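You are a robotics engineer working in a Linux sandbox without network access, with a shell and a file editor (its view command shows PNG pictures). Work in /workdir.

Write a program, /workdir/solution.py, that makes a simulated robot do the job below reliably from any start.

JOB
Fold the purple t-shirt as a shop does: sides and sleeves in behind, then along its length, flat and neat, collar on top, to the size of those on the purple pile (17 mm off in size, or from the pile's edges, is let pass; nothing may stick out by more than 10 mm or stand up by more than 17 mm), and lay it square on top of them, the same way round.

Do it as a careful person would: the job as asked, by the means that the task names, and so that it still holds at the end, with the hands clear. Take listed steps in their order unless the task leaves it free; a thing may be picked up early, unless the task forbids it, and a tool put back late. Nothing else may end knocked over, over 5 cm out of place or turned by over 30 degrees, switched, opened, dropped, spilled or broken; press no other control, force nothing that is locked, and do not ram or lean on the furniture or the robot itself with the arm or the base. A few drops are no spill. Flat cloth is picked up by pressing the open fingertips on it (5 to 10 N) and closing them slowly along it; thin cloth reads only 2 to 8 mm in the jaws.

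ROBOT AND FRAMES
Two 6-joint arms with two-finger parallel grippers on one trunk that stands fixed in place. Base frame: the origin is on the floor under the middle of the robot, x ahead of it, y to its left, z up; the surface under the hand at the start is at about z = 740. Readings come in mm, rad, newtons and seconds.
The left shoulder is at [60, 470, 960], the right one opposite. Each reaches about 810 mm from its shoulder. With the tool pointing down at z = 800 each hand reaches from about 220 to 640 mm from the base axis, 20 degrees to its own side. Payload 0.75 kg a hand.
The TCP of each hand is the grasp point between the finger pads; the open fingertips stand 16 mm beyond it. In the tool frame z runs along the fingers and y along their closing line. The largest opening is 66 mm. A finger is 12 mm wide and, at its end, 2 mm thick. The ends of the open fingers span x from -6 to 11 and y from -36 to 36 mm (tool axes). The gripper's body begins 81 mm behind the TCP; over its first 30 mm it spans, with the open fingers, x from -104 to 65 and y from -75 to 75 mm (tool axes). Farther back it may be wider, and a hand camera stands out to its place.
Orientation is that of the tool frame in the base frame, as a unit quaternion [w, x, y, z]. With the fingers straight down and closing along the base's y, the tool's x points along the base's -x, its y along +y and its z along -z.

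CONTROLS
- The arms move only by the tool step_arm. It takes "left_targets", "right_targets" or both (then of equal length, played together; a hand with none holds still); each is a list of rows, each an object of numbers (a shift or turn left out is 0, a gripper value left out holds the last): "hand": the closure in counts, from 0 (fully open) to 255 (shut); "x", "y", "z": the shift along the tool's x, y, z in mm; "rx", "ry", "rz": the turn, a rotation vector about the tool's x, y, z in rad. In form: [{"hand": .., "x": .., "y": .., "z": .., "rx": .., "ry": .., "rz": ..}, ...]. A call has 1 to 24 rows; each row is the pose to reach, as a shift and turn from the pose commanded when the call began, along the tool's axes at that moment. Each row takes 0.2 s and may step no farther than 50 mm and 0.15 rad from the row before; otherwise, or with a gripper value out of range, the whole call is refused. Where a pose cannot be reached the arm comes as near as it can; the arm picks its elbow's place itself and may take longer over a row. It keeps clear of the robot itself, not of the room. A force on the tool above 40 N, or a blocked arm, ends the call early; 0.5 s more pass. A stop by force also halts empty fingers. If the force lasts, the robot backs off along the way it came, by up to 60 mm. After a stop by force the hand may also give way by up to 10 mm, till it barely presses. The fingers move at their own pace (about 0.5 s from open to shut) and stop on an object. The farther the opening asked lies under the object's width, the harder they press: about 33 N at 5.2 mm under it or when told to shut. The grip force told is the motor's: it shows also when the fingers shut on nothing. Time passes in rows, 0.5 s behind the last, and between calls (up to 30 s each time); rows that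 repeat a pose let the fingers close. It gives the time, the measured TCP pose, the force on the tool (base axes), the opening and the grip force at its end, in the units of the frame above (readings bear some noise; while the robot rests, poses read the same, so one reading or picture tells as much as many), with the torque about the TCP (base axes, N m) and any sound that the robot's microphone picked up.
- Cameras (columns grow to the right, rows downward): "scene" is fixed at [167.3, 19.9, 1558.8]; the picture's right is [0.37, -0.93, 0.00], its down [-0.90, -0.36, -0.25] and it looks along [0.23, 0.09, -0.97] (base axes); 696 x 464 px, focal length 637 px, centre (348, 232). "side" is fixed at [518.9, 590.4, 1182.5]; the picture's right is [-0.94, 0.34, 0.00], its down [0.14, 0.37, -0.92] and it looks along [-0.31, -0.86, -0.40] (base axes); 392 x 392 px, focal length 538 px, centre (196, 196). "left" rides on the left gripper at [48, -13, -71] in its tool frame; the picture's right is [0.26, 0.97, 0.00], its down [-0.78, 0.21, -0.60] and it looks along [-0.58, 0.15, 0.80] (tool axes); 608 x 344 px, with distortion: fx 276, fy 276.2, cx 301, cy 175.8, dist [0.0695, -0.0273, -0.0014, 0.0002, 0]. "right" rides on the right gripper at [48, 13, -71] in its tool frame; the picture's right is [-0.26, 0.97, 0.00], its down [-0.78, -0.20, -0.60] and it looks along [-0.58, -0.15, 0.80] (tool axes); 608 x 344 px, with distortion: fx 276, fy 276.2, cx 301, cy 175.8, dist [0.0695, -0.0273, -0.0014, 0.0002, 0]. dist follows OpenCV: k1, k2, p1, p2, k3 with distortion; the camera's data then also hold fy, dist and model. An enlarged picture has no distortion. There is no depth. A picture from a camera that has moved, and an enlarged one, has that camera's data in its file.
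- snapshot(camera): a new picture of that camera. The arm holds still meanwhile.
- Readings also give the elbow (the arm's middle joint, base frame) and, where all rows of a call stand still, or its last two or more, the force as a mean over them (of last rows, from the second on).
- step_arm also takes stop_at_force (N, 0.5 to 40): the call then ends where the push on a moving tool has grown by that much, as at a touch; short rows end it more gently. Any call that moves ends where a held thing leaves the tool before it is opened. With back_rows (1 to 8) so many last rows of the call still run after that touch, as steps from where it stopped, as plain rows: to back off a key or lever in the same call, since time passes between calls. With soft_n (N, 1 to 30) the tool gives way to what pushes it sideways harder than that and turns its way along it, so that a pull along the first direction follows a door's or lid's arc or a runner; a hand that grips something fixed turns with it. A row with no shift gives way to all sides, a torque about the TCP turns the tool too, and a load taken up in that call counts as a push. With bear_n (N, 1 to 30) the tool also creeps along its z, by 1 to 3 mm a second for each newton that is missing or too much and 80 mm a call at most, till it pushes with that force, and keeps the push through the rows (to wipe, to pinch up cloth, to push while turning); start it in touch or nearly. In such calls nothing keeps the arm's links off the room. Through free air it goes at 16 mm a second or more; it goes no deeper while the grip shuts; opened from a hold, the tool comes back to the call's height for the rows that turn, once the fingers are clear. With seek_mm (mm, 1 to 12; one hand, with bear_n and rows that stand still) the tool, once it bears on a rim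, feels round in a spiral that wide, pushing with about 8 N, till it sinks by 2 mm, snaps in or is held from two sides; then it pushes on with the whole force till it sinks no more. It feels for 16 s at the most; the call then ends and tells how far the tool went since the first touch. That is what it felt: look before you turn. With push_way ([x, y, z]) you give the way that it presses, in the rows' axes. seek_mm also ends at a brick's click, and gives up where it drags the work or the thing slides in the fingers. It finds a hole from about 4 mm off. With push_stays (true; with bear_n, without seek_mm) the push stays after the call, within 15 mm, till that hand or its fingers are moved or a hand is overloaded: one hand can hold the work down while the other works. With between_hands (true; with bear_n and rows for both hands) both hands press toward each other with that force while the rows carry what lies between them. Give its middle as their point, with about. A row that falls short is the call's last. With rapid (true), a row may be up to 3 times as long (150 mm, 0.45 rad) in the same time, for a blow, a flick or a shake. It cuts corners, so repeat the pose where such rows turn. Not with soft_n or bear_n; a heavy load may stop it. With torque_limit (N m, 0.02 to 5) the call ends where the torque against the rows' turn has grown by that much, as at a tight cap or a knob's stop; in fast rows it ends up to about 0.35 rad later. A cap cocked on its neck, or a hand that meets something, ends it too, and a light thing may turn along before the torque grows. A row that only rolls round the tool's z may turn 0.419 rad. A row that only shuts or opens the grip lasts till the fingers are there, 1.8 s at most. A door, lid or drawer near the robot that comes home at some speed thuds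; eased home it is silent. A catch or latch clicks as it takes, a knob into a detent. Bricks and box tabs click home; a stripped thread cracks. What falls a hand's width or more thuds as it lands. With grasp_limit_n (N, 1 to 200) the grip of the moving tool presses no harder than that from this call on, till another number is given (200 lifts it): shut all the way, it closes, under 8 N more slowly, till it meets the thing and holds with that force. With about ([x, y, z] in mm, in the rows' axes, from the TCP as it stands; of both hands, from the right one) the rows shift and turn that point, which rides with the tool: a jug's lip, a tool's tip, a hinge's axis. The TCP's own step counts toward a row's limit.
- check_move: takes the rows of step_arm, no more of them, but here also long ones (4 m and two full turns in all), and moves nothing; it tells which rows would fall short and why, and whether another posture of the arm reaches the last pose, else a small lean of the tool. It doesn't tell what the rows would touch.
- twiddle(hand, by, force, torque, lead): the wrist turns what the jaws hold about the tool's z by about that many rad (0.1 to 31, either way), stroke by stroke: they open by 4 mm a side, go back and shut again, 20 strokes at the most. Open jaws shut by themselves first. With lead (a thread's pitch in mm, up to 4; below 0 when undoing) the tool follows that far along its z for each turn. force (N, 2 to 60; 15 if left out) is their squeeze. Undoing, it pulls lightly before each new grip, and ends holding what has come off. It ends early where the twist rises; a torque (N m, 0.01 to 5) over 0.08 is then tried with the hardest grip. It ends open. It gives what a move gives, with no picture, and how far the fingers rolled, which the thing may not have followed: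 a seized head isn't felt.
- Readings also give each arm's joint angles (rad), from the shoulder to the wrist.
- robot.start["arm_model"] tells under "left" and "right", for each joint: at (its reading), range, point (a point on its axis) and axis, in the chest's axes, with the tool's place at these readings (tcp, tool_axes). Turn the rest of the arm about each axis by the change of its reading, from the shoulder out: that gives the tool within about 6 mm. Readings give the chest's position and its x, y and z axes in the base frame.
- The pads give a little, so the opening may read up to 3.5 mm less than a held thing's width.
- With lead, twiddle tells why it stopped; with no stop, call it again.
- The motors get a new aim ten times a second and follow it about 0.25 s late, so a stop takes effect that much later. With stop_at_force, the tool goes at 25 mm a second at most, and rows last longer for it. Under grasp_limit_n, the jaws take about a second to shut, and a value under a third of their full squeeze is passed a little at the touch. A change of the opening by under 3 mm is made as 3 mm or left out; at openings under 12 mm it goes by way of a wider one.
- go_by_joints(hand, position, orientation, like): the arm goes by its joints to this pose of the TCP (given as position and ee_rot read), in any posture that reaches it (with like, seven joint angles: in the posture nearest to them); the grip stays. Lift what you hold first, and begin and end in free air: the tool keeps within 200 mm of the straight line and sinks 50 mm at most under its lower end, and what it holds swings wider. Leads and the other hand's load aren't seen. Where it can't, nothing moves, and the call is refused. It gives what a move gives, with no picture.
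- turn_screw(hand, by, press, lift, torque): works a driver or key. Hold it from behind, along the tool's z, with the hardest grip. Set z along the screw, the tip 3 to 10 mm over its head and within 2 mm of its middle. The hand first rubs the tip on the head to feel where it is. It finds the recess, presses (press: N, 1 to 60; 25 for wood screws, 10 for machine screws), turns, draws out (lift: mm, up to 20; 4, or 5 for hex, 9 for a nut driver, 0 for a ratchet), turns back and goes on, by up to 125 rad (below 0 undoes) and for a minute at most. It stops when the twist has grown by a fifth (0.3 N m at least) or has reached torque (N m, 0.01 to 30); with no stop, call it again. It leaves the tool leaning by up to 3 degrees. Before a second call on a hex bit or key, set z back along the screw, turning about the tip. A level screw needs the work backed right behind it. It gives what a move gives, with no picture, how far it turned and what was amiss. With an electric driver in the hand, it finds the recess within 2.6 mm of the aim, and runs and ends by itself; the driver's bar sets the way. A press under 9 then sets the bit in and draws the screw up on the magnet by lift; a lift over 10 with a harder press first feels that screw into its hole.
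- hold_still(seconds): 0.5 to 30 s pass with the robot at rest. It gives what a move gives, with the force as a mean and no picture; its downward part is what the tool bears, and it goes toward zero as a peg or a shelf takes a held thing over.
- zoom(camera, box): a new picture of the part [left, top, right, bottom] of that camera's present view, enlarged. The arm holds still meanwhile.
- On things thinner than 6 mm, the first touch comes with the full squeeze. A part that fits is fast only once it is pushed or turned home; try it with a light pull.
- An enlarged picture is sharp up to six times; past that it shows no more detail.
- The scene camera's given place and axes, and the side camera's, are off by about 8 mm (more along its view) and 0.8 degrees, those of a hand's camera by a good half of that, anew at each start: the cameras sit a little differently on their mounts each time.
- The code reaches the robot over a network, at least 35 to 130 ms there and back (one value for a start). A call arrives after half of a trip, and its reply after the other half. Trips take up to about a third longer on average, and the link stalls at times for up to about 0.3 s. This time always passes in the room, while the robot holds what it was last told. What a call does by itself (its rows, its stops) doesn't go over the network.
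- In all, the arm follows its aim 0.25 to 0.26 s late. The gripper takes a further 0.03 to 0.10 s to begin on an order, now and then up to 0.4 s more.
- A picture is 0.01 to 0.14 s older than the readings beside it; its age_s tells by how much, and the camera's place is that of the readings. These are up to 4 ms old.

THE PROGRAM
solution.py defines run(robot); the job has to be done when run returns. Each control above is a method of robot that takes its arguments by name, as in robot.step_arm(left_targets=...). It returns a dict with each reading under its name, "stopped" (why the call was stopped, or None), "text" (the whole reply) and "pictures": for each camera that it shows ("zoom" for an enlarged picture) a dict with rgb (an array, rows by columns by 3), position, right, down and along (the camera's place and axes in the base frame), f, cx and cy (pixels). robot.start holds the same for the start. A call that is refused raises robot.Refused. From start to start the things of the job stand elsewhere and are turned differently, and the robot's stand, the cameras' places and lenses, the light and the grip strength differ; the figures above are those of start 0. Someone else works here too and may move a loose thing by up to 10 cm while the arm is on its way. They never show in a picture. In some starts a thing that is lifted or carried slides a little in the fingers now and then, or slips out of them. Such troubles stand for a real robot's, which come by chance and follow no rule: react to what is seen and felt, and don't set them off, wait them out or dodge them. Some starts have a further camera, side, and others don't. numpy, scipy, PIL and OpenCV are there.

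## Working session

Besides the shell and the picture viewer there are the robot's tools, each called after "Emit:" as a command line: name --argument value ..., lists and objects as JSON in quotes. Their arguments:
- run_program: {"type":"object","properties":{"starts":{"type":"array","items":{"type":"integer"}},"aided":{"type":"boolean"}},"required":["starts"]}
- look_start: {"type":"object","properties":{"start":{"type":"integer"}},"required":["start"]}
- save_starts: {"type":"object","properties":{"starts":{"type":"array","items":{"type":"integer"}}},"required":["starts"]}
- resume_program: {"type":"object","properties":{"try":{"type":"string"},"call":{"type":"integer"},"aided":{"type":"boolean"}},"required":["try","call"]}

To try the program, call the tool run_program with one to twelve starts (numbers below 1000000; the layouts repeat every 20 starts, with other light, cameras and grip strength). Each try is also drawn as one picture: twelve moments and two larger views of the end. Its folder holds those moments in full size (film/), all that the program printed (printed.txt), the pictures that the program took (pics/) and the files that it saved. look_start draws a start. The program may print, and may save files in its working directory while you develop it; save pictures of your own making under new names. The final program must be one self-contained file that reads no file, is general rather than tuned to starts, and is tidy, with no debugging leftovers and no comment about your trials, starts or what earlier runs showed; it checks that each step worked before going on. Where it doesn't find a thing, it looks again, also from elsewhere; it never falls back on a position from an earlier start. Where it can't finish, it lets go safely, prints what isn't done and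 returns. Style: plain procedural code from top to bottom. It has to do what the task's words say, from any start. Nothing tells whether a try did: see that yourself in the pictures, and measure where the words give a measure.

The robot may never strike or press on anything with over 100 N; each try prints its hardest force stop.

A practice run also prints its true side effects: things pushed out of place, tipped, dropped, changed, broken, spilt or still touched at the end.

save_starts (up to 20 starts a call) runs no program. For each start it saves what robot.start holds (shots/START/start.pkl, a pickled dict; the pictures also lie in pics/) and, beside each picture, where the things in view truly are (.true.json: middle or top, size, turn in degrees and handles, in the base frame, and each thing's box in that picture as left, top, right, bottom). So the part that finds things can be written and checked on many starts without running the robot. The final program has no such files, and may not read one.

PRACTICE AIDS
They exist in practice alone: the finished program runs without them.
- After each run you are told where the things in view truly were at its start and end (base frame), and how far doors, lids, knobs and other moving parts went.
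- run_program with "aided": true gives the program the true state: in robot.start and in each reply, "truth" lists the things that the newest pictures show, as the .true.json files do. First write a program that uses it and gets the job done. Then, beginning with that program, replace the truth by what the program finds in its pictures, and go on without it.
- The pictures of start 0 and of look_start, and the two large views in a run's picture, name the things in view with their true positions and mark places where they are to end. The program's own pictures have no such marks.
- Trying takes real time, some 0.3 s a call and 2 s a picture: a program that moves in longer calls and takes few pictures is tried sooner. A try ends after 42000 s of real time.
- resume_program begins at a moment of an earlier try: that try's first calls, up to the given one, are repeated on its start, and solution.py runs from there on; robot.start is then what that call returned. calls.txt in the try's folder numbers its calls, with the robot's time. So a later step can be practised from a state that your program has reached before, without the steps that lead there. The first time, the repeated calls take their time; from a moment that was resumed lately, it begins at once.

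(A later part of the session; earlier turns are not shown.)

```bash
cd /workdir; ls dev; ls runs
```

```text
build.sh
cal1.py
dbg.py
dry.py
dry2.py
e1.py
e2.py
e3.py
e4.py
e5.py
e6.py
e7.py
e8.py
e9.py
fr.py
keys.py
lib0.py
lib1.py
lib2.py
lib3.py
lib4.py
lib5.py
look.py
mk.sh
mont.py
out.txt
p1_base.py
p2_vis.py
p3_move.py
p4_side.py
p5_len.py
p6_pile.py
p7_run.py
tc.py
tips.py
tv.py
v.py
v2.py
var.py
vis0.py
002_start1
003_start1
004_start1
004_start14
004_start17
004_start2
005_start0
005_start1
005_start10
005_start15
005_start16
005_start17
005_start3
005_start4
005_start5
005_start6
005_start7
005_start9
006_start0
006_start1
006_start10
006_start15
006_start16
006_start6
006_start7
006_start9
007_start0
007_start1
007_start10
007_start15
007_start16
007_start17
007_start3
007_start4
007_start5
007_start6
007_start7
007_start9
008_start0
008_start1
008_start10
008_start16
008_start3
008_start6
008_start7
008_start9
009_start0
009_start6
010_start0
010_start1
010_start10
010_start11
010_start2
010_start3
010_start4
010_start5
010_start6
010_start7
010_start8
010_start9
011_start1
012_start0
012_start1
012_start16
012_start3
012_start6
012_start7
```

```bash
cd /workdir/dev; cat p1_base.py p2_vis.py p3_move.py
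```

```text
import cv2
import numpy as np
from scipy.optimize import least_squares
from scipy.spatial.transform import Rotation as Rot

HANDS = ("left", "right")
SHOULDER = {"left": np.array([60.0, 470, 960]), "right": np.array([60.0, -470, 960])}
SIGN = {"left": 1, "right": -1}
TABLE = 741.0
TIP = 16.0      # the fingertips stand this far beyond the TCP
WRIST = 216.0   # the wrist joint lies this far behind the fingertips

# Half outline of the shirt in its own frame: x from the hem to the collar, y from its middle.
HALF_SHIRT = np.array([(0, 166.5), (270, 166.5), (256, 202), (346, 252), (378, 200), (406, 150),
                       (434, 85), (450.5, 51), (442, 38), (436, 0)], float)
SHIRT = np.vstack([HALF_SHIRT, (HALF_SHIRT[::-1] * [1, -1])[1:]])
HEM_CORNER, SLEEVE_CORNER, SHOULDER_X = HALF_SHIRT[0], HALF_SHIRT[3], 431.0


class Failed(Exception):
    """A step that could not be done."""


# ---------------------------------------------------------------- plane geometry

def unit(azimuth):
    return np.array([np.cos(np.radians(azimuth)), np.sin(np.radians(azimuth))])


def bearing(v):
    return np.degrees(np.arctan2(v[1], v[0]))


def to_base(frame, points):
    """Points of a plane frame (x, y, degrees) in the base frame."""
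    return np.asarray(points, float) @ np.array([unit(frame[2]), unit(frame[2] + 90)]) + frame[:2]


def to_frame(frame, points):
    return (np.asarray(points, float) - frame[:2]) @ np.array([unit(frame[2]), unit(frame[2] + 90)]).T


def outline_distance(points, polygon):
    """Signed distance of each point from the nearest side of a closed polygon."""
    sides = np.roll(polygon, -1, 0) - polygon
    rel = points[:, None] - polygon
    along = np.clip((rel * sides).sum(-1) / (sides * sides).sum(-1), 0, 1)
    rel = rel - along[..., None] * sides
    dist = np.linalg.norm(rel, axis=-1)
    i, k = np.arange(len(points)), dist.argmin(1)
    return dist[i, k] * np.sign(sides[k, 0] * rel[i, k, 1] - sides[k, 1] * rel[i, k, 0])


def fit_line(u, v, slope_weight=30.0):
    """Robust line v(u) as polynomial coefficients; a short stretch is taken as nearly level."""
    middle = np.median(u)
    keep = slice(None, None, max(1, len(u) // 80))
    fit = least_squares(lambda c: np.r_[c[0] * (u[keep] - middle) + c[1] - v[keep], slope_weight * c[0]],
                        [0, np.median(v)], loss="soft_l1", f_scale=1.5, x_scale=[0.01, 1]).x
    return np.array([fit[0], fit[1] - fit[0] * middle])


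# ---------------------------------------------------------------- pictures

def camera_axes(pic):
    u, _, v = np.linalg.svd(np.array([pic["right"], pic["down"], pic["along"]], float).T)
    return u @ v


def lens(pic):
    matrix = np.array([[pic["f"], 0, pic["cx"]], [0, pic.get("fy", pic["f"]), pic["cy"]], [0, 0, 1.0]])
    return matrix, np.array(pic.get("dist", np.zeros(5)), float)


def project(pic, points, place, axes):
    local = (np.array(points, float).reshape(-1, 3) - place) @ axes
    return cv2.projectPoints(local, np.zeros(3), np.zeros(3), *lens(pic))[0].reshape(-1, 2)


def on_plane(pic, pixels, z):
    """Where the pixels' rays meet the level plane at height z (x, y)."""
    if len(pixels) == 0:
        return np.zeros((0, 2))
    flat = cv2.undistortPoints(np.array(pixels, float).reshape(-1, 1, 2), *lens(pic)).reshape(-1, 2)
    rays = np.c_[flat, np.ones(len(flat))] @ camera_axes(pic).T
    place = np.array(pic["position"], float)
    return place[:2] + rays[:, :2] * ((z - place[2]) / np.minimum(rays[:, 2], -1e-3))[:, None]


def colour_masks(pic):
    """Masks of the purple cloth and of the wooden top."""
    r, g, b = np.moveaxis(cv2.GaussianBlur(pic["rgb"], (0, 0), 0.8).astype(np.float32) + 4, 2, 0)
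    purple = (np.log(b / g) > 0.17) & (r > g) & (b > 45)
    wood = (np.log(r / b) > 0.15) & (np.log(g / b) > 0.08) & (r > 70)
    return cv2.morphologyEx(purple.astype(np.uint8), cv2.MORPH_OPEN, np.ones((3, 3))), wood.astype(np.uint8)


def edge_pixels(pic):
    """Pixels where cloth borders on the table; borders with the arms and the picture's rim are left out."""
    purple, wood = colour_masks(pic)
    contours = cv2.findContours(purple, cv2.RETR_EXTERNAL, cv2.CHAIN_APPROX_NONE)[0]
    contours = [c.reshape(-1, 2) for c in contours if cv2.contourArea(c) > 150]
    if not contours:
        return np.zeros((0, 2))
    px = np.vstack(contours)
    inside = np.all((px > 2) & (px < np.array(purple.shape[::-1]) - 3), axis=1)
    return px[inside & (cv2.dilate(wood, np.ones((7, 7)))[px[:, 1], px[:, 0]] > 0)]


def edge_points(pic, z=TABLE + 1):
    return on_plane(pic, edge_pixels(pic), z)


def top_map(pic, z, cell=5.0):
    """Grid over the table: +1 cloth, -1 wood, 0 unseen. Index (i, j) lies at origin + cell * (i, j)."""
    origin = np.array([-100.0, -600.0])
    grid = origin + cell * np.moveaxis(np.indices((int(1100 / cell), int(1500 / cell))), 0, 2)
    purple, wood = colour_masks(pic)
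    pixels = np.argwhere(np.ones_like(purple))[:, ::-1]
    index = np.round((on_plane(pic, pixels, z) - origin) / cell).astype(int)
    ok = np.all((index >= 0) & (index < grid.shape[:2]), axis=1)
    total = np.zeros(grid.shape[:2], np.float32)
    np.add.at(total, tuple(index[ok].T), (purple.astype(np.float32) - wood).ravel()[ok])
    return np.sign(total), origin, cell


def search_shape(pic, polygon, z, turns):
    """Coarse frame (x, y, degrees) in which the polygon covers most cloth and least wood."""
    grid, origin, cell = top_map(pic, z)
    grid[grid < 0] = -2
    best = (-np.inf, None)
    for turn in turns:
        corners = to_base([0, 0, turn], polygon) / cell
        low = np.floor(corners.min(0))
        stamp = np.zeros(np.ceil(corners.max(0) - low).astype(int) + 1, np.float32)
        cv2.fillPoly(stamp, [np.round(corners - low).astype(np.int32)[:, ::-1]], 1.0)
        score = cv2.matchTemplate(grid, stamp, cv2.TM_CCORR) / stamp.sum()
        at = np.unravel_index(score.argmax(), score.shape)
        if score[at] > best[0]:
            best = (score[at], np.r_[origin + cell * (at - low), turn])
    return best[1]


def fit_shape(points, polygon, frame, part=None, gates=(40, 18, 8)):
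    """Refines the frame so that the polygon lies on the edge points (those in the given part of it).
    Returns the frame, or None where too little of the outline is seen."""
    guess = frame = np.array(frame, float)
    for gate in gates:
        local = to_frame(frame, points)
        near = np.abs(outline_distance(local, polygon)) < gate if len(points) else np.zeros(0, bool)
        if part is not None:
            near &= part(local)
        if near.sum() < 60:
            return None
        used = points[near][::max(1, near.sum() // 200)]
        frame = least_squares(lambda f: np.r_[outline_distance(to_frame(f, used), polygon), 0.05 * (f - guess)],
                              frame, loss="soft_l1", f_scale=2.0).x
    return frame


def side_line(points, frame, side, span, band=(55, 135)):
    """Line |y|(x), in the frame, of the edge on that side (+1 left, -1 right) within span; None if unseen."""
    x, y = (to_frame(frame, points) * [1, side]).T
    near = (x > span[0]) & (x < span[1]) & (y > band[0]) & (y < band[1])
    return fit_line(x[near], y[near]) if near.sum() >= 25 else None


# ---------------------------------------------------------------- moving the arms

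AIM = {}     # per hand: the commanded fingertip point, tool rotation and opening
NOW = {}     # the latest readings
MOUNT = {}   # per hand: its camera's place and axes in the tool frame
SCENE = np.zeros(3)   # plane frame that takes the scene camera's points to where the hands find them


class Slipped(Failed):
    """The cloth left the jaws."""


def tool_pose(hand):
    """Measured fingertip point and tool rotation."""
    axes = Rot.from_quat(np.roll(NOW[hand + "_ee_rot"], -1)).as_matrix()
    return np.array(NOW[hand + "_position"], float) + TIP * axes[:, 2], axes


def tip_of(hand):
    return tool_pose(hand)[0]


def facing(closing=90.0, tilt=0.0, toward=0.0, roll=0.0, side=1):
    """Tool rotation: jaws closing along an azimuth, fingers leaning by tilt toward an azimuth, then
    rolled about their own axis (degrees). With side -1 it is the mirror image in the base's x-z plane."""
    upright = Rot.from_euler("z", closing - 90, degrees=True).as_matrix() @ np.diag([-1.0, 1, -1])
    lean = Rot.from_rotvec(np.r_[unit(toward - 90), 0] * np.radians(tilt)).as_matrix()
    mirror = np.diag([1.0, side, 1])
    return mirror @ lean @ upright @ Rot.from_euler("z", roll, degrees=True).as_matrix() @ mirror


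def blend(a, b, share):
    return a @ Rot.from_rotvec(Rot.from_matrix(a.T @ b).as_rotvec() * share).as_matrix()


def stretch(hand, tip, axes):
    """Distance of the wrist from the shoulder."""
    return np.linalg.norm(np.array(tip, float) - WRIST * axes[:, 2] - SHOULDER[hand])


def leaning(hand, tip, closing, toward, least=0, side=1, limit=571):
    """The rotation with the least tilt toward the azimuth that reaches the point in comfort."""
    for tilt in range(least, 50):
        axes = facing(closing, tilt, toward, side=side)
        if stretch(hand, tip, axes) < limit:
            break
    return axes


def give(hand, point):
    """Millimetres by which the soft arm yields to one newton there."""
    return (np.linalg.norm(np.array(point[:2]) - SHOULDER[hand][:2]) / 560) ** 2 / 0.9


def plan_rows(ways, step):
    """Rows of poses from the commanded ones through the ways, for the hands named in them."""
    last = {hand: AIM[hand] for hand in HANDS if any(hand in way for way in ways)}
    rows = []
    for way in ways:
        goal, count = {}, way.get("rows", 1)
        for hand, pose in last.items():
            asked = list(way.get(hand, ())) + [None] * 3
            goal[hand] = [old if new is None else new for old, new in zip(pose, asked)]
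            goal[hand][0] = np.array(goal[hand][0], float)
            turn = Rot.from_matrix(pose[1].T @ goal[hand][1]).magnitude()
            count = max(count, np.linalg.norm(goal[hand][0] - pose[0]) / step, turn / 0.13)
        count = int(np.ceil(count))
        for share in np.arange(1, count + 1) / count:
            rows.append({hand: [pose[0] + share * (goal[hand][0] - pose[0]),
                                blend(pose[1], goal[hand][1], share), goal[hand][2]] for hand, pose in last.items()})
        last = goal
    return rows


def as_target(hand, pose):
    tip, axes, _ = AIM[hand]
    shift = axes.T @ ((pose[0] - TIP * pose[1][:, 2]) - (tip - TIP * axes[:, 2]))
    turn = Rot.from_matrix(axes.T @ pose[1]).as_rotvec()
    return dict(zip(("x", "y", "z", "rx", "ry", "rz"), map(float, np.r_[shift, turn])),
                hand=int(round(255 * (1 - pose[2] / 66))))


def nearest_row(rows):
    def distance(row):
        return sum(np.linalg.norm(pose[0] - tip_of(hand))
                   + 100 * Rot.from_matrix(pose[1].T @ tool_pose(hand)[1]).magnitude() for hand, pose in row.items())
    return int(np.argmin([distance(row) for row in rows]))


def move(robot, *ways, step=40.0, retries=2, **options):
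    """Plays ways of the form {hand: (fingertip point, rotation, opening), "rows": least number of rows};
    what is left out or None stays as it is."""
    rows = plan_rows(ways, step)
    while rows:
        part, rows = rows[:24], rows[24:]
        reply = robot.step_arm(**{hand + "_targets": [as_target(hand, row[hand]) for row in part]
                                  for hand in part[0]}, **options)
        NOW.update(reply)
        if not reply["stopped"]:
            short = "out of reach" in reply["text"]
            AIM.update(part[nearest_row(part)] if short else part[-1])
            trace(part)  #D
            if short and max(np.linalg.norm(pose[0] - AIM[hand][0]) for hand, pose in part[-1].items()) > 25:
                raise Failed("a pose was out of reach")
            continue
        reached = nearest_row(part)
        for hand, pose in part[reached].items():
            AIM[hand] = [*tool_pose(hand), pose[2]]
        trace(part)  #D
        if "left the tool" in reply["stopped"]:
            raise Slipped("the cloth slipped out of the fingers")
        if retries == 0:
            raise Failed("an arm was stopped: " + reply["stopped"])
        retries -= 1
        rows = plan_rows(part[min(reached + 1, len(part) - 1):] + rows, step)


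def shifted(hands, shift):
    return {hand: (AIM[hand][0] + shift,) for hand in hands}


def make_up(robot, goals, weights=(1, 1, 0), tolerance=2.5):
    """Makes up for what the soft arms lack to the fingertip points."""
    lack = {hand: np.clip((goal - tip_of(hand)) * weights, -18, 18) for hand, goal in goals.items()}
    if max(np.linalg.norm(v) for v in lack.values()) > tolerance:
        move(robot, {hand: (AIM[hand][0] + v,) for hand, v in lack.items()}, step=15)


def withdraw(robot, hands=HANDS):
    """Takes the hands up and aside, out of the scene camera's view of the shirt."""
    ways = [{}, {}]
    for hand in hands:
        rest = np.array([280, 310 * SIGN[hand], 950.0])
        tip = AIM[hand][0]
        ways[0][hand] = (np.r_[tip[:2] + 0.2 * (rest - tip)[:2], max(tip[2], 840)],)
        ways[1][hand] = (rest, facing(), 66)
    move(robot, *ways)


def holds(hand):
    return NOW[hand + "_finger_gap"] > 0.7


# ---------------------------------------------------------------- looking

def picture(robot, camera):
    """A new picture; that of a hand's camera gets the calibrated place."""
    pic = dict(robot.snapshot(camera=camera)["pictures"][camera])
    if camera in MOUNT:
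        tip, axes = tool_pose(camera)
        pic["position"] = tip + axes @ (MOUNT[camera] - [0, 0, TIP])
    return pic


def scene_edges(robot, z=TABLE + 3):
    return to_base(SCENE, edge_points(picture(robot, "scene"), z))


def fingertip_corners(shade, hand):
    """Pixels of the four inner corners of the open fingertips, which are darker and greyer than all behind them."""
    shade = shade[:, ::SIGN[hand]]
    corners = []
    for (x0, x1, y0, y1), directions in (((130, 260, 50, 170), ((1, -1), (1, 0.27))),
                                         ((340, 470, 100, 230), ((-0.15, -1), (-1, -0.17)))):
        window = cv2.resize(np.ascontiguousarray(shade[y0:y1, x0:x1]), None, fx=4, fy=4, interpolation=cv2.INTER_CUBIC)
        dark = (window <= np.mean(np.percentile(window, [8, 75]))).astype(np.uint8)
        _, labels, stats, _ = cv2.connectedComponentsWithStats(cv2.morphologyEx(dark, cv2.MORPH_OPEN, np.ones((5, 5))))
        finger = np.argwhere(labels == (1 + stats[1:, 4].argmax() if len(stats) > 1 else 0))[:, ::-1]
        for direction in directions:
            reach = finger @ direction / np.hypot(*direction)
            corners.append([x0, y0] + (finger[reach > reach.max() - 1.5].mean(0) - 1.5) / 4)
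    corners = np.array(corners)
    if hand == "right":
        corners[:, 0] = shade.shape[1] - 1 - corners[:, 0]
    return corners


def calibrate_mount(hand, pics):
    """Finds the hand camera's place on its gripper from where it sees the open fingertips (last picture: now)."""
    axes = tool_pose(hand)[1].T @ camera_axes(pics[-1])
    tips = np.array([[5.8, -33.1, TIP], [-3.8, -32.9, TIP], [5.8, 33.1, TIP], [-3.8, 32.9, TIP]]) * [1, SIGN[hand], 1]
    nominal = np.array([48, -13 * SIGN[hand], -71.0])
    smooth = [cv2.GaussianBlur(pic["rgb"], (0, 0), 0.8).astype(np.float32) for pic in pics]
    shades = [2 * np.ptp(rgb, axis=2) + rgb.max(2) for rgb in smooth]
    best, MOUNT[hand] = 4.0, nominal
    for shade in shades + [np.max(shades, 0), np.median(shades, 0)]:
        seen = fingertip_corners(shade, hand)
        fit = least_squares(lambda place: (project(pics[-1], tips, place, axes) - seen).ravel(), nominal)
        if np.abs(fit.fun).max() < best and np.linalg.norm(fit.x - nominal) < 20:
            best, MOUNT[hand] = np.abs(fit.fun).max(), fit.x
    log("mount", hand, MOUNT[hand], best)  #D


def corner_near(pic, expected, direction, radius=45):
    """The cloth's farthest point along the azimuth near the expected corner; None if there is no edge."""
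    points = edge_points(pic)
    points = points[np.linalg.norm(points - expected, axis=1) < radius]
    if len(points) < 10:
        return None
    reach = points @ unit(direction)
    log("corner", points[reach > reach.max() - 2].mean(0) - expected)  #D
    return points[reach > reach.max() - 2].mean(0)


def shirt_outline(creases):
    """Outline of the shirt with the sides folded at the creases {side: line |y|(x)}."""
    halves = []
    for side in (1, -1):
        half = HALF_SHIRT
        if side in creases:
            hem, shoulder = np.polyval(creases[side], [0, SHOULDER_X])
            shoulder_x = np.interp(shoulder, HALF_SHIRT[7:2:-1, 1], HALF_SHIRT[7:2:-1, 0])
            half = np.vstack([(0, hem), (shoulder_x, shoulder), HALF_SHIRT[7:]])
        halves.append(half * [1, side])
    return np.vstack([halves[0], halves[1][-2::-1]])


def locate_shirt(robot, creases, guess=None, part=None):
    """Frame of the shirt: the middle of its hem and the direction of its collar."""
    outline = shirt_outline(creases)
    for attempt in range(3):
        pic = picture(robot, "scene")
        if guess is None or attempt:
            rough = search_shape(pic, outline, TABLE + 3, range(-40, 41, 4))
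            guess = np.r_[to_base(SCENE, rough[:2]), rough[2] + SCENE[2]]
        frame = fit_shape(to_base(SCENE, edge_points(pic, TABLE + 3)), outline, guess, part)
        if frame is not None:
            log("shirt", frame)  #D
            return frame
        if all(AIM[hand][2] > 0 for hand in HANDS):
            move(robot, {hand: ([250, (340 + 40 * attempt) * SIGN[hand], 1000], facing()) for hand in HANDS})
    raise Failed("the shirt was not found")


def survey(robot):
    """Finds the shirt and ties the scene camera to the hands, which look at the sleeves from close by."""
    pics = {hand: [robot.start["pictures"][hand]] for hand in HANDS if hand in robot.start["pictures"]}
    withdraw(robot)
    for hand in HANDS:
        pics.setdefault(hand, []).append(picture(robot, hand))
    frame = locate_shirt(robot, {})
    expected = {hand: to_base(frame, SLEEVE_CORNER * [1, SIGN[hand]]) for hand in HANDS}
    for height in (850, 785):
        way = {}
        for hand, corner in expected.items():
            tip = np.r_[corner - [12, 8 * SIGN[hand]], height]
            way[hand] = (tip, leaning(hand, tip, 90, -20, side=SIGN[hand]))
        move(robot, way)
        for hand in HANDS:
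            pics[hand].append(picture(robot, hand))
    found = {}
    for hand in HANDS:
        calibrate_mount(hand, pics[hand])
        near = to_base(frame, SLEEVE_CORNER * [1, SIGN[hand]])
        points = edge_points(picture(robot, hand))
        local = fit_shape(points[np.linalg.norm(points - near, axis=1) < 100], SHIRT, frame, gates=(40, 15, 6))
        found[hand] = near if local is None else to_base(local, SLEEVE_CORNER * [1, SIGN[hand]])
    turn = np.clip(bearing(found["left"] - found["right"]) - bearing(expected["left"] - expected["right"]), -3, 3)
    shift = sum(found.values()) / 2 - to_base([0, 0, turn], sum(expected.values()) / 2)
    SCENE[:] = [*shift, turn]
    log("survey", *found.values(), to_base(SCENE, frame[:2]), frame[2] + turn)  #D
    withdraw(robot)
    return np.r_[to_base(SCENE, frame[:2]), frame[2] + turn]
```

```bash
cd /workdir/dev; cat p4_side.py p5_len.py p6_pile.py p7_run.py; cat mk.sh var.py dbg.py keys.py
```

```text
# ---------------------------------------------------------------- folding the sides in

HEM_X = 236.0        # nearest that an upright hand may come to the robot's trunk
PINCH_Y = 78.0       # a hem corner this far across is in reach of the other side's upright hand
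FOLD_Y = 35.0        # the shirt's middle lies this far toward the side that is being folded


def slide(robot, hand, point, shift):
    """Presses the open fingertips on the shirt and slides it over the table."""
    way = shift / np.linalg.norm(shift)
    far = max((point, point + shift), key=lambda p: np.linalg.norm(p - SHOULDER[hand][:2]))
    outward = bearing(far - SHOULDER[hand][:2])
    closing = (outward + 90 if np.linalg.norm(far - SHOULDER[hand][:2]) > 565 else bearing(shift)) % 180
    axes = leaning(hand, [*far, TABLE - 6], closing, outward)
    move(robot, {hand: ([*point, 800], axes, 66)}, {hand: ([*point, 762],)},
         {hand: ([*point, TABLE + 3 - 8 * give(hand, point)],), "rows": 3})
    start = tip_of(hand)
    move(robot, shifted([hand], np.r_[shift + 12 * way, 0]), step=22)
    make_up(robot, {hand: start + np.r_[shift + 4 * way, 0]}, tolerance=6)
    move(robot, shifted([hand], np.r_[-10 * way, 30]), shifted([hand], np.r_[-20 * way, 90]))
    withdraw(robot, [hand])


def pinch(robot, grips):
    """Pinches up corners of the cloth: one fingertip on the cloth, the other on the table beside it.
    A grip has the corner, its direction (pointing), the closing azimuth (outward), depth and axes.
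    Returns how far from where it was expected each hand found its corner."""
    def middle(grip, corner):
        return corner + unit(grip["outward"]) * (5 - grip["depth"] / 2)

    move(robot, *[{hand: ([*middle(g, g["corner"]), z], g["axes"], 66) for hand, g in grips.items()} for z in (815, 768)])
    found = {hand: corner_near(picture(robot, hand), g["corner"], g["pointing"]) for hand, g in grips.items()}
    if any(corner is None for corner in found.values()):
        raise Slipped("a corner of the shirt was not where it seemed to be")
    spots = {hand: middle(g, found[hand]) for hand, g in grips.items()}
    move(robot, {**{hand: ([*spots[hand], 756], None, g["depth"] + 10) for hand, g in grips.items()}, "rows": 3})
    move(robot, {**{hand: ([*(AIM[hand][0][:2] + spot - tip_of(hand)[:2]), TABLE - 11 * give(hand, spot)],)
                    for hand, spot in spots.items()}, "rows": 3})
    light = {hand: NOW[hand + "_ft_force"][2] for hand in grips if NOW[hand + "_ft_force"][2] < 7}
    if light:
        move(robot, {hand: (AIM[hand][0] - [0, 0, min(10 - force, 8) * give(hand, spots[hand])],)
                     for hand, force in light.items()})
    move(robot, {**{hand: (AIM[hand][0] - np.r_[unit(g["outward"]) * (g["depth"] / 4 + 1.5), 0], None, 0)
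                    for hand, g in grips.items()}, "rows": 4}, {"rows": 2}, grasp_limit_n=30)
    if not all(holds(hand) for hand in grips):
        raise Slipped("a pinch came up empty")
    return {hand: found[hand] - g["corner"] for hand, g in grips.items()}


def let_go(robot, hands, way):
    """Opens the jaws a little and takes them off the cloth, along the way and up."""
    near, far = {}, {}
    for hand in hands:
        tip, axes, _ = AIM[hand]
        near[hand] = (tip + np.r_[5 * way, 3], None, 24)
        clear = tip + np.r_[12 * way, 65]
        inward = (SHOULDER[hand] - clear) * [1, 1, 0]
        far[hand] = (clear + inward / np.linalg.norm(inward) * np.clip(stretch(hand, clear, axes) - 574, 0, 30),)
    move(robot, {**near, "rows": 2}, {**far, "rows": 3})


def bring_in_reach(robot, frame, creases, side):
    """Slides the shirt until the hand from the other side can pinch this side's hem corner."""
    for _ in range(3):
        shift = np.array([HEM_X, side * PINCH_Y]) - to_base(frame, HEM_CORNER * [1, side])
        if -25 < shift[0] < 6 and -9 < side * shift[1] < 40:
            break
        lead = (55 if creases else 135) * shift / np.linalg.norm(shift)
        slide(robot, HANDS[side > 0], to_base(frame, [235, 0]) + lead, shift)
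        frame = locate_shirt(robot, creases, frame + [*shift, 0])
        mark(robot, "slid")  #D
    return frame


def flap_ways(lifts, shares):
    """Ways along arches; each lift has its two ends (fingertip points), the rotations there and a relative height."""
    ways = []
    for share in shares:
        done, way = (1 - np.cos(np.pi * share)) / 2, {}
        for hand, (start, end, first, last, height) in lifts.items():
            span = np.linalg.norm((end - start)[:2])
            rise = min(height * span / 2 * np.sin(np.pi * share), 8 + 1.3 * span * done)
            way[hand] = (start + done * (end - start) + [0, 0, rise], blend(first, last, done))
        ways.append(way)
    return ways


def fold_side(robot, frame, creases, side, wanted):
    """Folds one side with its sleeve onto the back, along the wanted line |y|(x). The hand of that side
    takes the sleeve, the other one the hem. Returns the shirt's frame and the crease as they came out."""
    sleeve, hem = HANDS[::side]
    mirror = np.array([1, side])
    frame = bring_in_reach(robot, frame, creases, side)
    turn = side * frame[2]
    grips = {hem: dict(corner=to_base(frame, HEM_CORNER * mirror), pointing=side * (135 + turn),
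                       outward=side * (120 + turn), depth=25, axes=facing(120 + turn, side=side)),
             sleeve: dict(corner=to_base(frame, SLEEVE_CORNER * mirror), pointing=side * (75 + turn),
                          outward=side * (75 + turn), depth=16)}
    grips[sleeve]["axes"] = leaning(sleeve, [*grips[sleeve]["corner"], 730], 75 + turn, turn - 15, side=side)
    offsets = pinch(robot, grips)
    held = {hem: HEM_CORNER - 23 * unit(120), sleeve: SLEEVE_CORNER - 14 * unit(75)}

    # Draw the shirt toward this side, from where both hands reach the whole way over.
    frame = np.array([HEM_X, side * FOLD_Y, 0])
    starts = {hand: np.r_[to_base(frame, held[hand] * mirror) + 0.7 * offsets[hand], 750] for hand in grips}
    first = {hem: leaning(hem, starts[hem], 92, 86, side=side), sleeve: facing(75, 22, 80, side=side)}
    move(robot, {hand: ([*tip_of(hand)[:2], 750],) for hand in grips},
         {hand: (starts[hand], first[hand]) for hand in grips}, step=28)
    make_up(robot, starts)
    if not all(holds(hand) for hand in grips):
        raise Slipped("the cloth slipped out of the fingers")
    beside_flap = lambda points: side * points[:, 1] < 55
    frame = locate_shirt(robot, creases, frame, beside_flap)
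    mark(robot, "dragged")  #D

    ends = {}
    for hand, spare in ((hem, 5), (sleeve, 7)):
        x, y = held[hand]
        ends[hand] = np.r_[to_base(frame, mirror * [x, 2 * (np.polyval(wanted, x) + spare) - y]) + 0.5 * offsets[hand], 757]
    last = {hem: leaning(hem, ends[hem], 80, 88, least=25, side=side),
            sleeve: leaning(sleeve, ends[sleeve], 85, -32, least=15, side=side)}
    lifts = {hand: (starts[hand] - [0, 0, 4], ends[hand], first[hand], last[hand], height)
             for hand, height in ((hem, 0.85), (sleeve, 0.75))}
    move(robot, *flap_ways(lifts, np.arange(1, 13) / 12), step=30)
    make_up(robot, ends, tolerance=5)

    # The crease follows the hands by half their way: set it where it belongs before letting go.
    for _ in range(2):
        points = scene_edges(robot, TABLE + 5)
        seen = fit_shape(points, shirt_outline(creases), frame, beside_flap, gates=(15, 8))
        frame = frame if seen is None else seen
        crease = side_line(points, frame, side, (10, 420))
        if crease is None:
            break
        excess = {hand: np.clip(np.polyval(crease - wanted, held[hand][0]), -8, 12) for hand in grips}
        log("crease", np.polyval(crease, [0, 215, 430]), *excess.values())  #D
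        if max(abs(e) for e in excess.values()) < 2.5:
            break
        move(robot, {hand: (AIM[hand][0] - [0, side * 2 * e, 0],) for hand, e in excess.items()}, step=12)
    mark(robot, "fixed")  #D
    move(robot, {hand: (AIM[hand][0] + [0, 0, np.clip(753 - tip_of(hand)[2], -15, 0)],) for hand in grips})
    let_go(robot, grips, np.array([0, -side]))
    withdraw(robot)
    frame = locate_shirt(robot, creases, frame, beside_flap)
    crease = side_line(scene_edges(robot, TABLE + 5), frame, side, (10, 420))
    mark(robot, "side")  #D
    if crease is None:
        raise Failed("a side did not stay folded")
    log("folded", np.polyval(crease, [0, 215, 430]), np.polyval(wanted, [0, 215, 430]))  #D
    return frame, crease


# ---------------------------------------------------------------- folding it along its length

SCOOP_TILT, SCOOP_OPENING = 58.0, 56.0


def lower_finger(axes, opening):
    """From between the fingertips to the lower one."""
    return -np.sign(axes[2, 1]) * axes[:, 1] * (opening / 2 + 1)


def scoop(robot, grips):
    """Slides each hand's lower finger over the table and under an edge of the cloth, then shuts the jaws.
    A grip has the place on the edge, the edge's outward azimuth, the tool's axes, the depth for the lower
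    finger and the distance from the hem (or None). Returns per hand the place on the edge that it found."""
    def inward(hand):
        return unit(bearing(grips[hand]["axes"][:, 2]))

    def lower_tip(hand):
        return tip_of(hand) + lower_finger(tool_pose(hand)[1], SCOOP_OPENING)

    def advance(depths, extra=0):
        way = {}
        for hand in grips:
            lack = places[hand] + (depths[hand] + extra) * inward(hand) - lower_tip(hand)[:2]
            way[hand] = (AIM[hand][0] + np.r_[lack, -np.clip(lower_tip(hand)[2] - TABLE - 3, 0, 6)],)
        move(robot, way, step=12)
        log("scoop", *[np.r_[to_frame([*places[h], bearing(inward(h))], lower_tip(h)[:2]), lower_tip(h)[2]] for h in grips])  #D

    places = {hand: g["place"] for hand, g in grips.items()}
    move(robot, *[{**{hand: (np.r_[places[hand] - 30 * inward(hand), z] - lower_finger(g["axes"], SCOOP_OPENING),
                             g["axes"], SCOOP_OPENING) for hand, g in grips.items()}, "rows": rows}
                  for z, rows in ((820, 1), (762, 1), (TABLE - 5, 3))])
    for hand, g in grips.items():
        edge_frame = np.r_[g["place"], g["outward"]]
        out, along = to_frame(edge_frame, edge_points(picture(robot, hand), lower_tip(hand)[2] + 1)).T
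        along = along * SIGN[hand]
        on_edge = (np.abs(out) < 22) & (along < 0) & (along > -45)
        if on_edge.sum() < 10:
            raise Slipped("the cloth's edge was not where it seemed to be")
        offset = np.array([np.median(out[on_edge]), 0])
        if g["from_hem"] is not None:
            on_hem = (out < offset[0] - 10) & (out > offset[0] - 55) & (np.abs(along - g["from_hem"]) < 22)
            if on_hem.sum() >= 10:
                offset[1] = SIGN[hand] * (np.median(along[on_hem]) - g["from_hem"])
        log("edge", hand, offset)  #D
        places[hand] = to_base(edge_frame, offset)
    advance({hand: -8 for hand in grips}, extra=3)
    advance({hand: g["depth"] for hand, g in grips.items()})
    mark(robot, "under", *grips)  #D
    move(robot, {**{hand: (tip_of(hand) - [0, 0, 3], None, 0) for hand in grips}, "rows": 4}, {"rows": 2},
         grasp_limit_n=30)
    mark(robot, "scooped", *grips)  #D
    if not all(holds(hand) for hand in grips):
        raise Slipped("the fingers did not get under the cloth")
    return places


def draw_out(robot, hands):
    """Lifts the upper fingers off the cloth and draws the lower ones out from under it."""
    move(robot, {**{hand: (AIM[hand][0] - lower_finger(AIM[hand][1], 24), None, 32) for hand in hands}, "rows": 3})
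    mark(robot, "opened", *hands)  #D
    back = {hand: -unit(bearing(AIM[hand][1][:, 2])) for hand in hands}
    move(robot, {hand: (AIM[hand][0] + np.r_[55 * back[hand], 0],) for hand in hands},
         {hand: (AIM[hand][0] + np.r_[70 * back[hand], 60],) for hand in hands}, step=18)
    mark(robot, "drawn", *hands)  #D


def fold_length(robot, frame, creases, length):
    """Takes the hem by its two corners and lays it on the shoulders. Returns the packet's frame (its middle
    and the direction of its collar) and its length."""
    from_hem, yaw = V("from_hem", 22), V("yaw", 15)
    grips = {}
    for hand, side in SIGN.items():
        pointing = side * frame[2] - 90 - yaw
        grips[hand] = dict(place=to_base(frame, [from_hem, side * np.polyval(creases[side], from_hem)]),
                           outward=frame[2] + 90 * side, depth=V("hem_depth", 18), from_hem=from_hem,
                           axes=facing(pointing + 180, SCOOP_TILT, pointing, side=side))
    places = scoop(robot, grips)

    hem_x = V("hem_x", 423)
    starts, ends = {}, {}
    for hand, side in SIGN.items():
        starts[hand] = tip_of(hand)
        x, y = to_frame(frame, starts[hand][:2] - places[hand] + grips[hand]["place"])
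        ends[hand] = np.r_[to_base(frame, [hem_x - x, y + side * V("spread", 2)]) + 0.5 * (places[hand] - grips[hand]["place"]), 774]
        log("held", hand, x, y)  #D
    ways = []
    for share in np.arange(1, 17) / 16:
        done, way = (1 - np.cos(np.pi * share)) / 2, {}
        for hand, side in SIGN.items():
            span = np.linalg.norm(ends[hand] - starts[hand])
            rise = min(V("arch", 0.8) * span / 2 * np.sin(np.pi * share), 12 + 1.4 * span * done)
            pointing = side * frame[2] - 90 - yaw + (yaw + 30) * done
            way[hand] = (starts[hand] + done * (ends[hand] - starts[hand]) + [0, 0, rise],
                         facing(pointing + 180, SCOOP_TILT + 18 * np.sin(np.pi * share), pointing, -180 * share, side))
        ways.append(way)
    move(robot, *ways[:8], step=30)
    mark(robot, "apex", *HANDS)  #D
    move(robot, *ways[8:], step=30)
    make_up(robot, ends, (1, 1, 1), tolerance=4)
    mark(robot, "hem_laid", *HANDS)  #D
    draw_out(robot, HANDS)
    move(robot, {hand: (AIM[hand][0] + [-80, 40 * side, 50], facing(90, 45, -90, -90, side)) for hand, side in SIGN.items()})
    withdraw(robot)

    points = scene_edges(robot, TABLE + 8)
    mark(robot, "packet")  #D
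    x, y = to_frame(frame, points).T
    on_fold = (np.abs(y) < 70) & (x > 150) & (x < 290)
    lines = [side_line(points, frame, side, (240, 420)) for side in (1, -1)]
    if on_fold.sum() < 20 or any(line is None for line in lines):
        raise Failed("the fold along the length did not come out")
    fold_x = np.median(x[on_fold])
    length = HALF_SHIRT[:, 0].max() - fold_x
    middle = (lines[0] - lines[1]) / 2
    width = np.polyval(lines[0] + lines[1], fold_x + length / 2)
    packet = np.r_[to_base(frame, [fold_x + length / 2, np.polyval(middle, fold_x + length / 2)]),
                   frame[2] + np.degrees(middle[0])]
    log("packet", packet, length, width, np.polyval(lines[0] + lines[1], [240, 420]), np.polyval(middle, [240, 420]))  #D
    return packet, np.array([length, width])


# ---------------------------------------------------------------- laying it on the pile

PILE_TOP = 782.0


def take_packet(robot, packet, size, side):
    """The hand on the pile's side takes that edge of the packet while the other one holds it down.
    Returns the held point in the packet's frame."""
    hand, other = HANDS[::side]
    grip_x = V("grip_x", 103) - size[0] / 2
    if V("pin", 1):
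        spot = to_base(packet, [grip_x, -10 * side])
        outward = bearing(spot - SHOULDER[other][:2])
        axes = leaning(other, [*spot, TABLE], (outward + 90) % 180, outward)
        move(robot, {other: ([*spot, 830], axes, 40)}, {other: ([*spot, 785],)}, {other: ([*spot, TABLE + 6],), "rows": 3})
    pointing = side * packet[2] - 90
    grip = dict(place=to_base(packet, [grip_x, side * size[1] / 2]), outward=packet[2] + 90 * side,
                depth=V("depth", 26), from_hem=None, axes=facing(pointing + 180, SCOOP_TILT, pointing, side=side))
    place = scoop(robot, {hand: grip})[hand]
    held = to_frame(packet, tip_of(hand)[:2] - place + grip["place"])
    log("held", held, size)  #D
    withdraw(robot, [other])
    return held


def turn_onto_pile(robot, held, size, packet, pile, side):
    """Lifts the packet by its edge and lays it on the pile as one turns a page, so that its front comes up."""
    hand = HANDS[side < 0]
    hanging = abs(held[1]) + size[1] / 2
    top = PILE_TOP + 18 + hanging
    start, turn, mirror = tip_of(hand), side * packet[2], np.array([1, side])
    move(robot, {hand: ([*(start[:2] + mirror * [-40, 30]), TABLE + 0.75 * hanging], facing(90 + turn, 35, turn - 75, side=side))},
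         {hand: ([*(start[:2] + mirror * [-100, 150]), top + 15], facing(90 + turn, 12, turn - 70, side=side))}, step=30)
    mark(robot, "hanging", hand)  #D
    across, tilt = 90 + side * pile[2], V("lay_tilt", 62)
    far = size[1] / 2 + V("drag", 25)
    move(robot, {hand: ([*to_base(pile, [held[0], side * far]), top + 15], facing(across, side=side))}, step=35)
    ways = []
    for share in np.arange(9) / 8:
        angle = np.pi / 2 * share
        tip = to_base(pile, [held[0], side * (far - hanging * np.sin(angle) ** 1.35)])
        ways.append({hand: ([*tip, PILE_TOP + 18 + (hanging - 18) * max(np.cos(angle), 0) ** 1.35],
                            facing(across, tilt * min(1, share * 8 / 7), across, side=side))})
    end = np.r_[to_base(pile, held * [1, -1]), PILE_TOP + 15]
    move(robot, *ways, {hand: (end,)}, step=26)
    make_up(robot, {hand: end}, (1, 1, 1))
    mark(robot, "laid", hand)  #D
    draw_out(robot, [hand])


def view_pile(robot, pile, side):
    """A picture of the pile from above; the hand always comes there by the same way."""
    hand = HANDS[side < 0]
    tip = np.r_[pile[:2] - [np.interp(pile[0], [300, 460], [0, 70]), 13 * side], 1040]
    axes = facing(90, 22, 180)
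    move(robot, {hand: (tip - [20, 40 * side, 50], axes, 66)}, {hand: (tip,), "rows": 3})
    return picture(robot, hand)


def nudge(robot, pile, shift, turn, side):
    """Presses the open fingertips on the packet and slides it on the pile."""
    hand = HANDS[side < 0]
    spot = pile[:2] - shift
    move(robot, {hand: ([*spot, 870], facing(90 + pile[2]), 66)}, {hand: ([*spot, 825],)},
         {hand: ([*spot, PILE_TOP + V("nudge_z", 2)],), "rows": 3})
    start = tip_of(hand)
    move(robot, {hand: (AIM[hand][0] + np.r_[shift, 0], facing(90 + pile[2] + turn)), "rows": 3})
    make_up(robot, {hand: start + np.r_[shift, 0]})
    move(robot, {hand: (tip_of(hand) + [0, 0, 15],)}, {hand: (tip_of(hand) + [0, 0, 90],)}, step=20)


def run(robot):
    NOW.update(robot.start)
    for hand in HANDS:
        AIM[hand] = [*tool_pose(hand), 66]
    frame = survey(robot)
    pile, size = true_pile(robot), np.array([229.0, 189.0])
    side = 1
    view_pile(robot, pile, side); mark(robot, "before", "left", scene=False)
    withdraw(robot)
    creases = {}
    taper = 4 / SHOULDER_X
    frame, creases[-1] = fold_side(robot, frame, creases, -1, np.array([taper, size[1] / 2 - 4]))
    wanted = np.array([2 * taper, size[1] - 8]) - creases[-1]
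    frame, creases[1] = fold_side(robot, frame, creases, 1, wanted)
    packet, made = fold_length(robot, frame, creases, size[0])
    view_pile(robot, pile, side); mark(robot, "before", "left", scene=False)
    withdraw(robot)
    held = take_packet(robot, packet, made, side)
    turn_onto_pile(robot, held, made, packet, pile, side)
    view_pile(robot, pile, side); mark(robot, "after", "left")
    nudge(robot, pile, 12 * unit(V("nudge_az", 0)), V("nudge_turn", 0), side)
    view_pile(robot, pile, side); mark(robot, "nudged", "left")
    withdraw(robot)
#!/bin/bash
cd /workdir/dev
if [ "$1" = final ]; then cat p[1-7]_*.py | grep -v '#D$' > ../solution.py
else cat p[1-7]_*.py keys.py var.py dbg.py > ../solution.py; fi
python3 -m py_compile ../solution.py; date
VARIANTS = {0: {}, 1: dict(pin=0, nudge_az=90), 3: dict(hem_depth=26, nudge_az=180), 6: dict(arch=0.7, nudge_az=-90, depth=18),
            7: dict(hem_depth=24, arch=0.9, nudge_turn=6, drag=45), 16: dict(hem_depth=14, depth=36, lay_tilt=70, nudge_az=90),
            9: dict(yaw=5, from_hem=16, drag=8, nudge_az=-90, nudge_z=-3), 10: dict(spread=7, pin=0, nudge_turn=-6, nudge_z=6)}

import pickle, sys, traceback
DRY = False
LOG = []
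OUT = open("out.txt", "w")
VAR = {}
def V(name, default): return VAR.get(name, default)
def fmt(a):
    if isinstance(a, str): return a
    try: return str(np.round(np.array(a, float), 1).tolist())
    except Exception: return str(a)
def log(*a): print(*map(fmt, a), file=OUT, flush=True)
def trace(part):
    who = [f.name for f in traceback.extract_stack()[:-2] if f.name not in ('<module>', 'run', '_run')][-2:]
    o = f"  t={NOW['time']:.1f} {'>'.join(who)}"
    for h in part[0]:
        o += f" | {h[0]} {fmt(tip_of(h))} e={fmt(tip_of(h)-part[-1][h][0])} F={np.round(NOW[h+'_ft_force']).astype(int).tolist()} g={NOW[h+'_finger_gap']}"
    if NOW['stopped']: o += ' STOP ' + NOW['stopped']; print('STOP', NOW['time'], who, NOW['stopped'][:70])
    if 'out of reach' in NOW['text']: o += ' SHORT ' + str([v for k, v in NOW.items() if 'out of reach' in k])[:200]; print('SHORT', NOW['time'], who)
    print(o, file=OUT, flush=True)
class Wrap:
    def __init__(s, r): s.r = r; s.start = r.start; s.Refused = r.Refused; s.tag = ''; s.truth = r.start.get('truth', [])
    def __getattr__(s, n):
        def f(**k):
            r = getattr(s.r, n)(**k); s.truth = r.get('truth', s.truth)
            tag = s.tag or [x.name for x in traceback.extract_stack()[:-1] if x.name not in ('picture', 'scene_edges', '<dictcomp>')][-1]
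            LOG.append((tag, dict(r), {h: list(AIM[h]) for h in AIM})); return r
        return f
def mark(robot, tag, *hands, scene=True):
    robot.tag = tag
    cams = list(hands) + (['side'] if scene and V('side', 0) else []) + (['scene'] if scene else [])
    for c in cams:
        p = picture(robot, c); LOG[-1][1]['pictures'] = {c: p}
    robot.tag = ''
    t = [t for t in robot.truth if t['name'] == 'purple t-shirt']
    if t and scene: log('#' + tag, 'own', [c[:2] for c in t[0]['own_corners']], 'neck', t[0]['neck'], 'top', t[0]['top_z'], 'c', t[0]['centre'])
PILES = {0:(380,494,31),1:(449,488,2),3:(357,418,-18),4:(319,380,22),5:(416,475,-28),6:(321,401,-4),7:(378,486,19),8:(398,431,-3),9:(361,522,15),10:(385,513,8),11:(330,419,31),12:(360,439,-17),13:(389,455,-8),14:(461,506,18),15:(385,490,10),16:(376,406,18),17:(306,505,-5),18:(463,511,11)}
def true_pile(robot): return np.array(PILES[VAR['start']], float)
_run = run
def run(robot):
    VAR['start'] = which(robot) if robot.start.get('time', 0) < 1 else -1
    VAR.update(VARIANTS.get(VAR['start'], {})); VAR.setdefault('side', VAR['start'] in (0, 1, 6, 7, 16))
    try: _run(Wrap(robot))
    except Failed as e: print('FAILED', e); log('FAILED', traceback.format_exc())
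    finally:
        if not DRY: pickle.dump(LOG, open('log.pkl', 'wb'))
KEYS={(316.1, 156.6, 1028.2): 0, (475.1, 289.2, 966.3): 1, (268.6, 107.2, 1067.9): 2, (318.3, 153.7, 1055.6): 3, (319.5, 150.6, 1058.3): 4, (383.4, 164.9, 987.9): 5, (360.5, 209.5, 1055.3): 6, (321.5, 147.3, 1058.6): 7, (426.0, 252.8, 989.7): 8, (406.1, 202.1, 974.8): 9, (385.8, 157.0, 966.9): 10, (379.5, 172.8, 997.5): 11, (363.7, 204.2, 1036.5): 12, (383.8, 162.7, 968.2): 13, (358.1, 215.0, 1008.0): 14, (378.6, 174.0, 985.0): 15, (400.5, 237.7, 1040.2): 16, (301.9, 183.0, 1073.9): 17, (364.9, 202.7, 1033.1): 18, (266.2, 112.8, 1074.3): 19}
def which(robot):
    p=np.array(robot.start['left_position'])
    return min(KEYS.items(),key=lambda kv:np.linalg.norm(np.array(kv[0])-p))[1]
```

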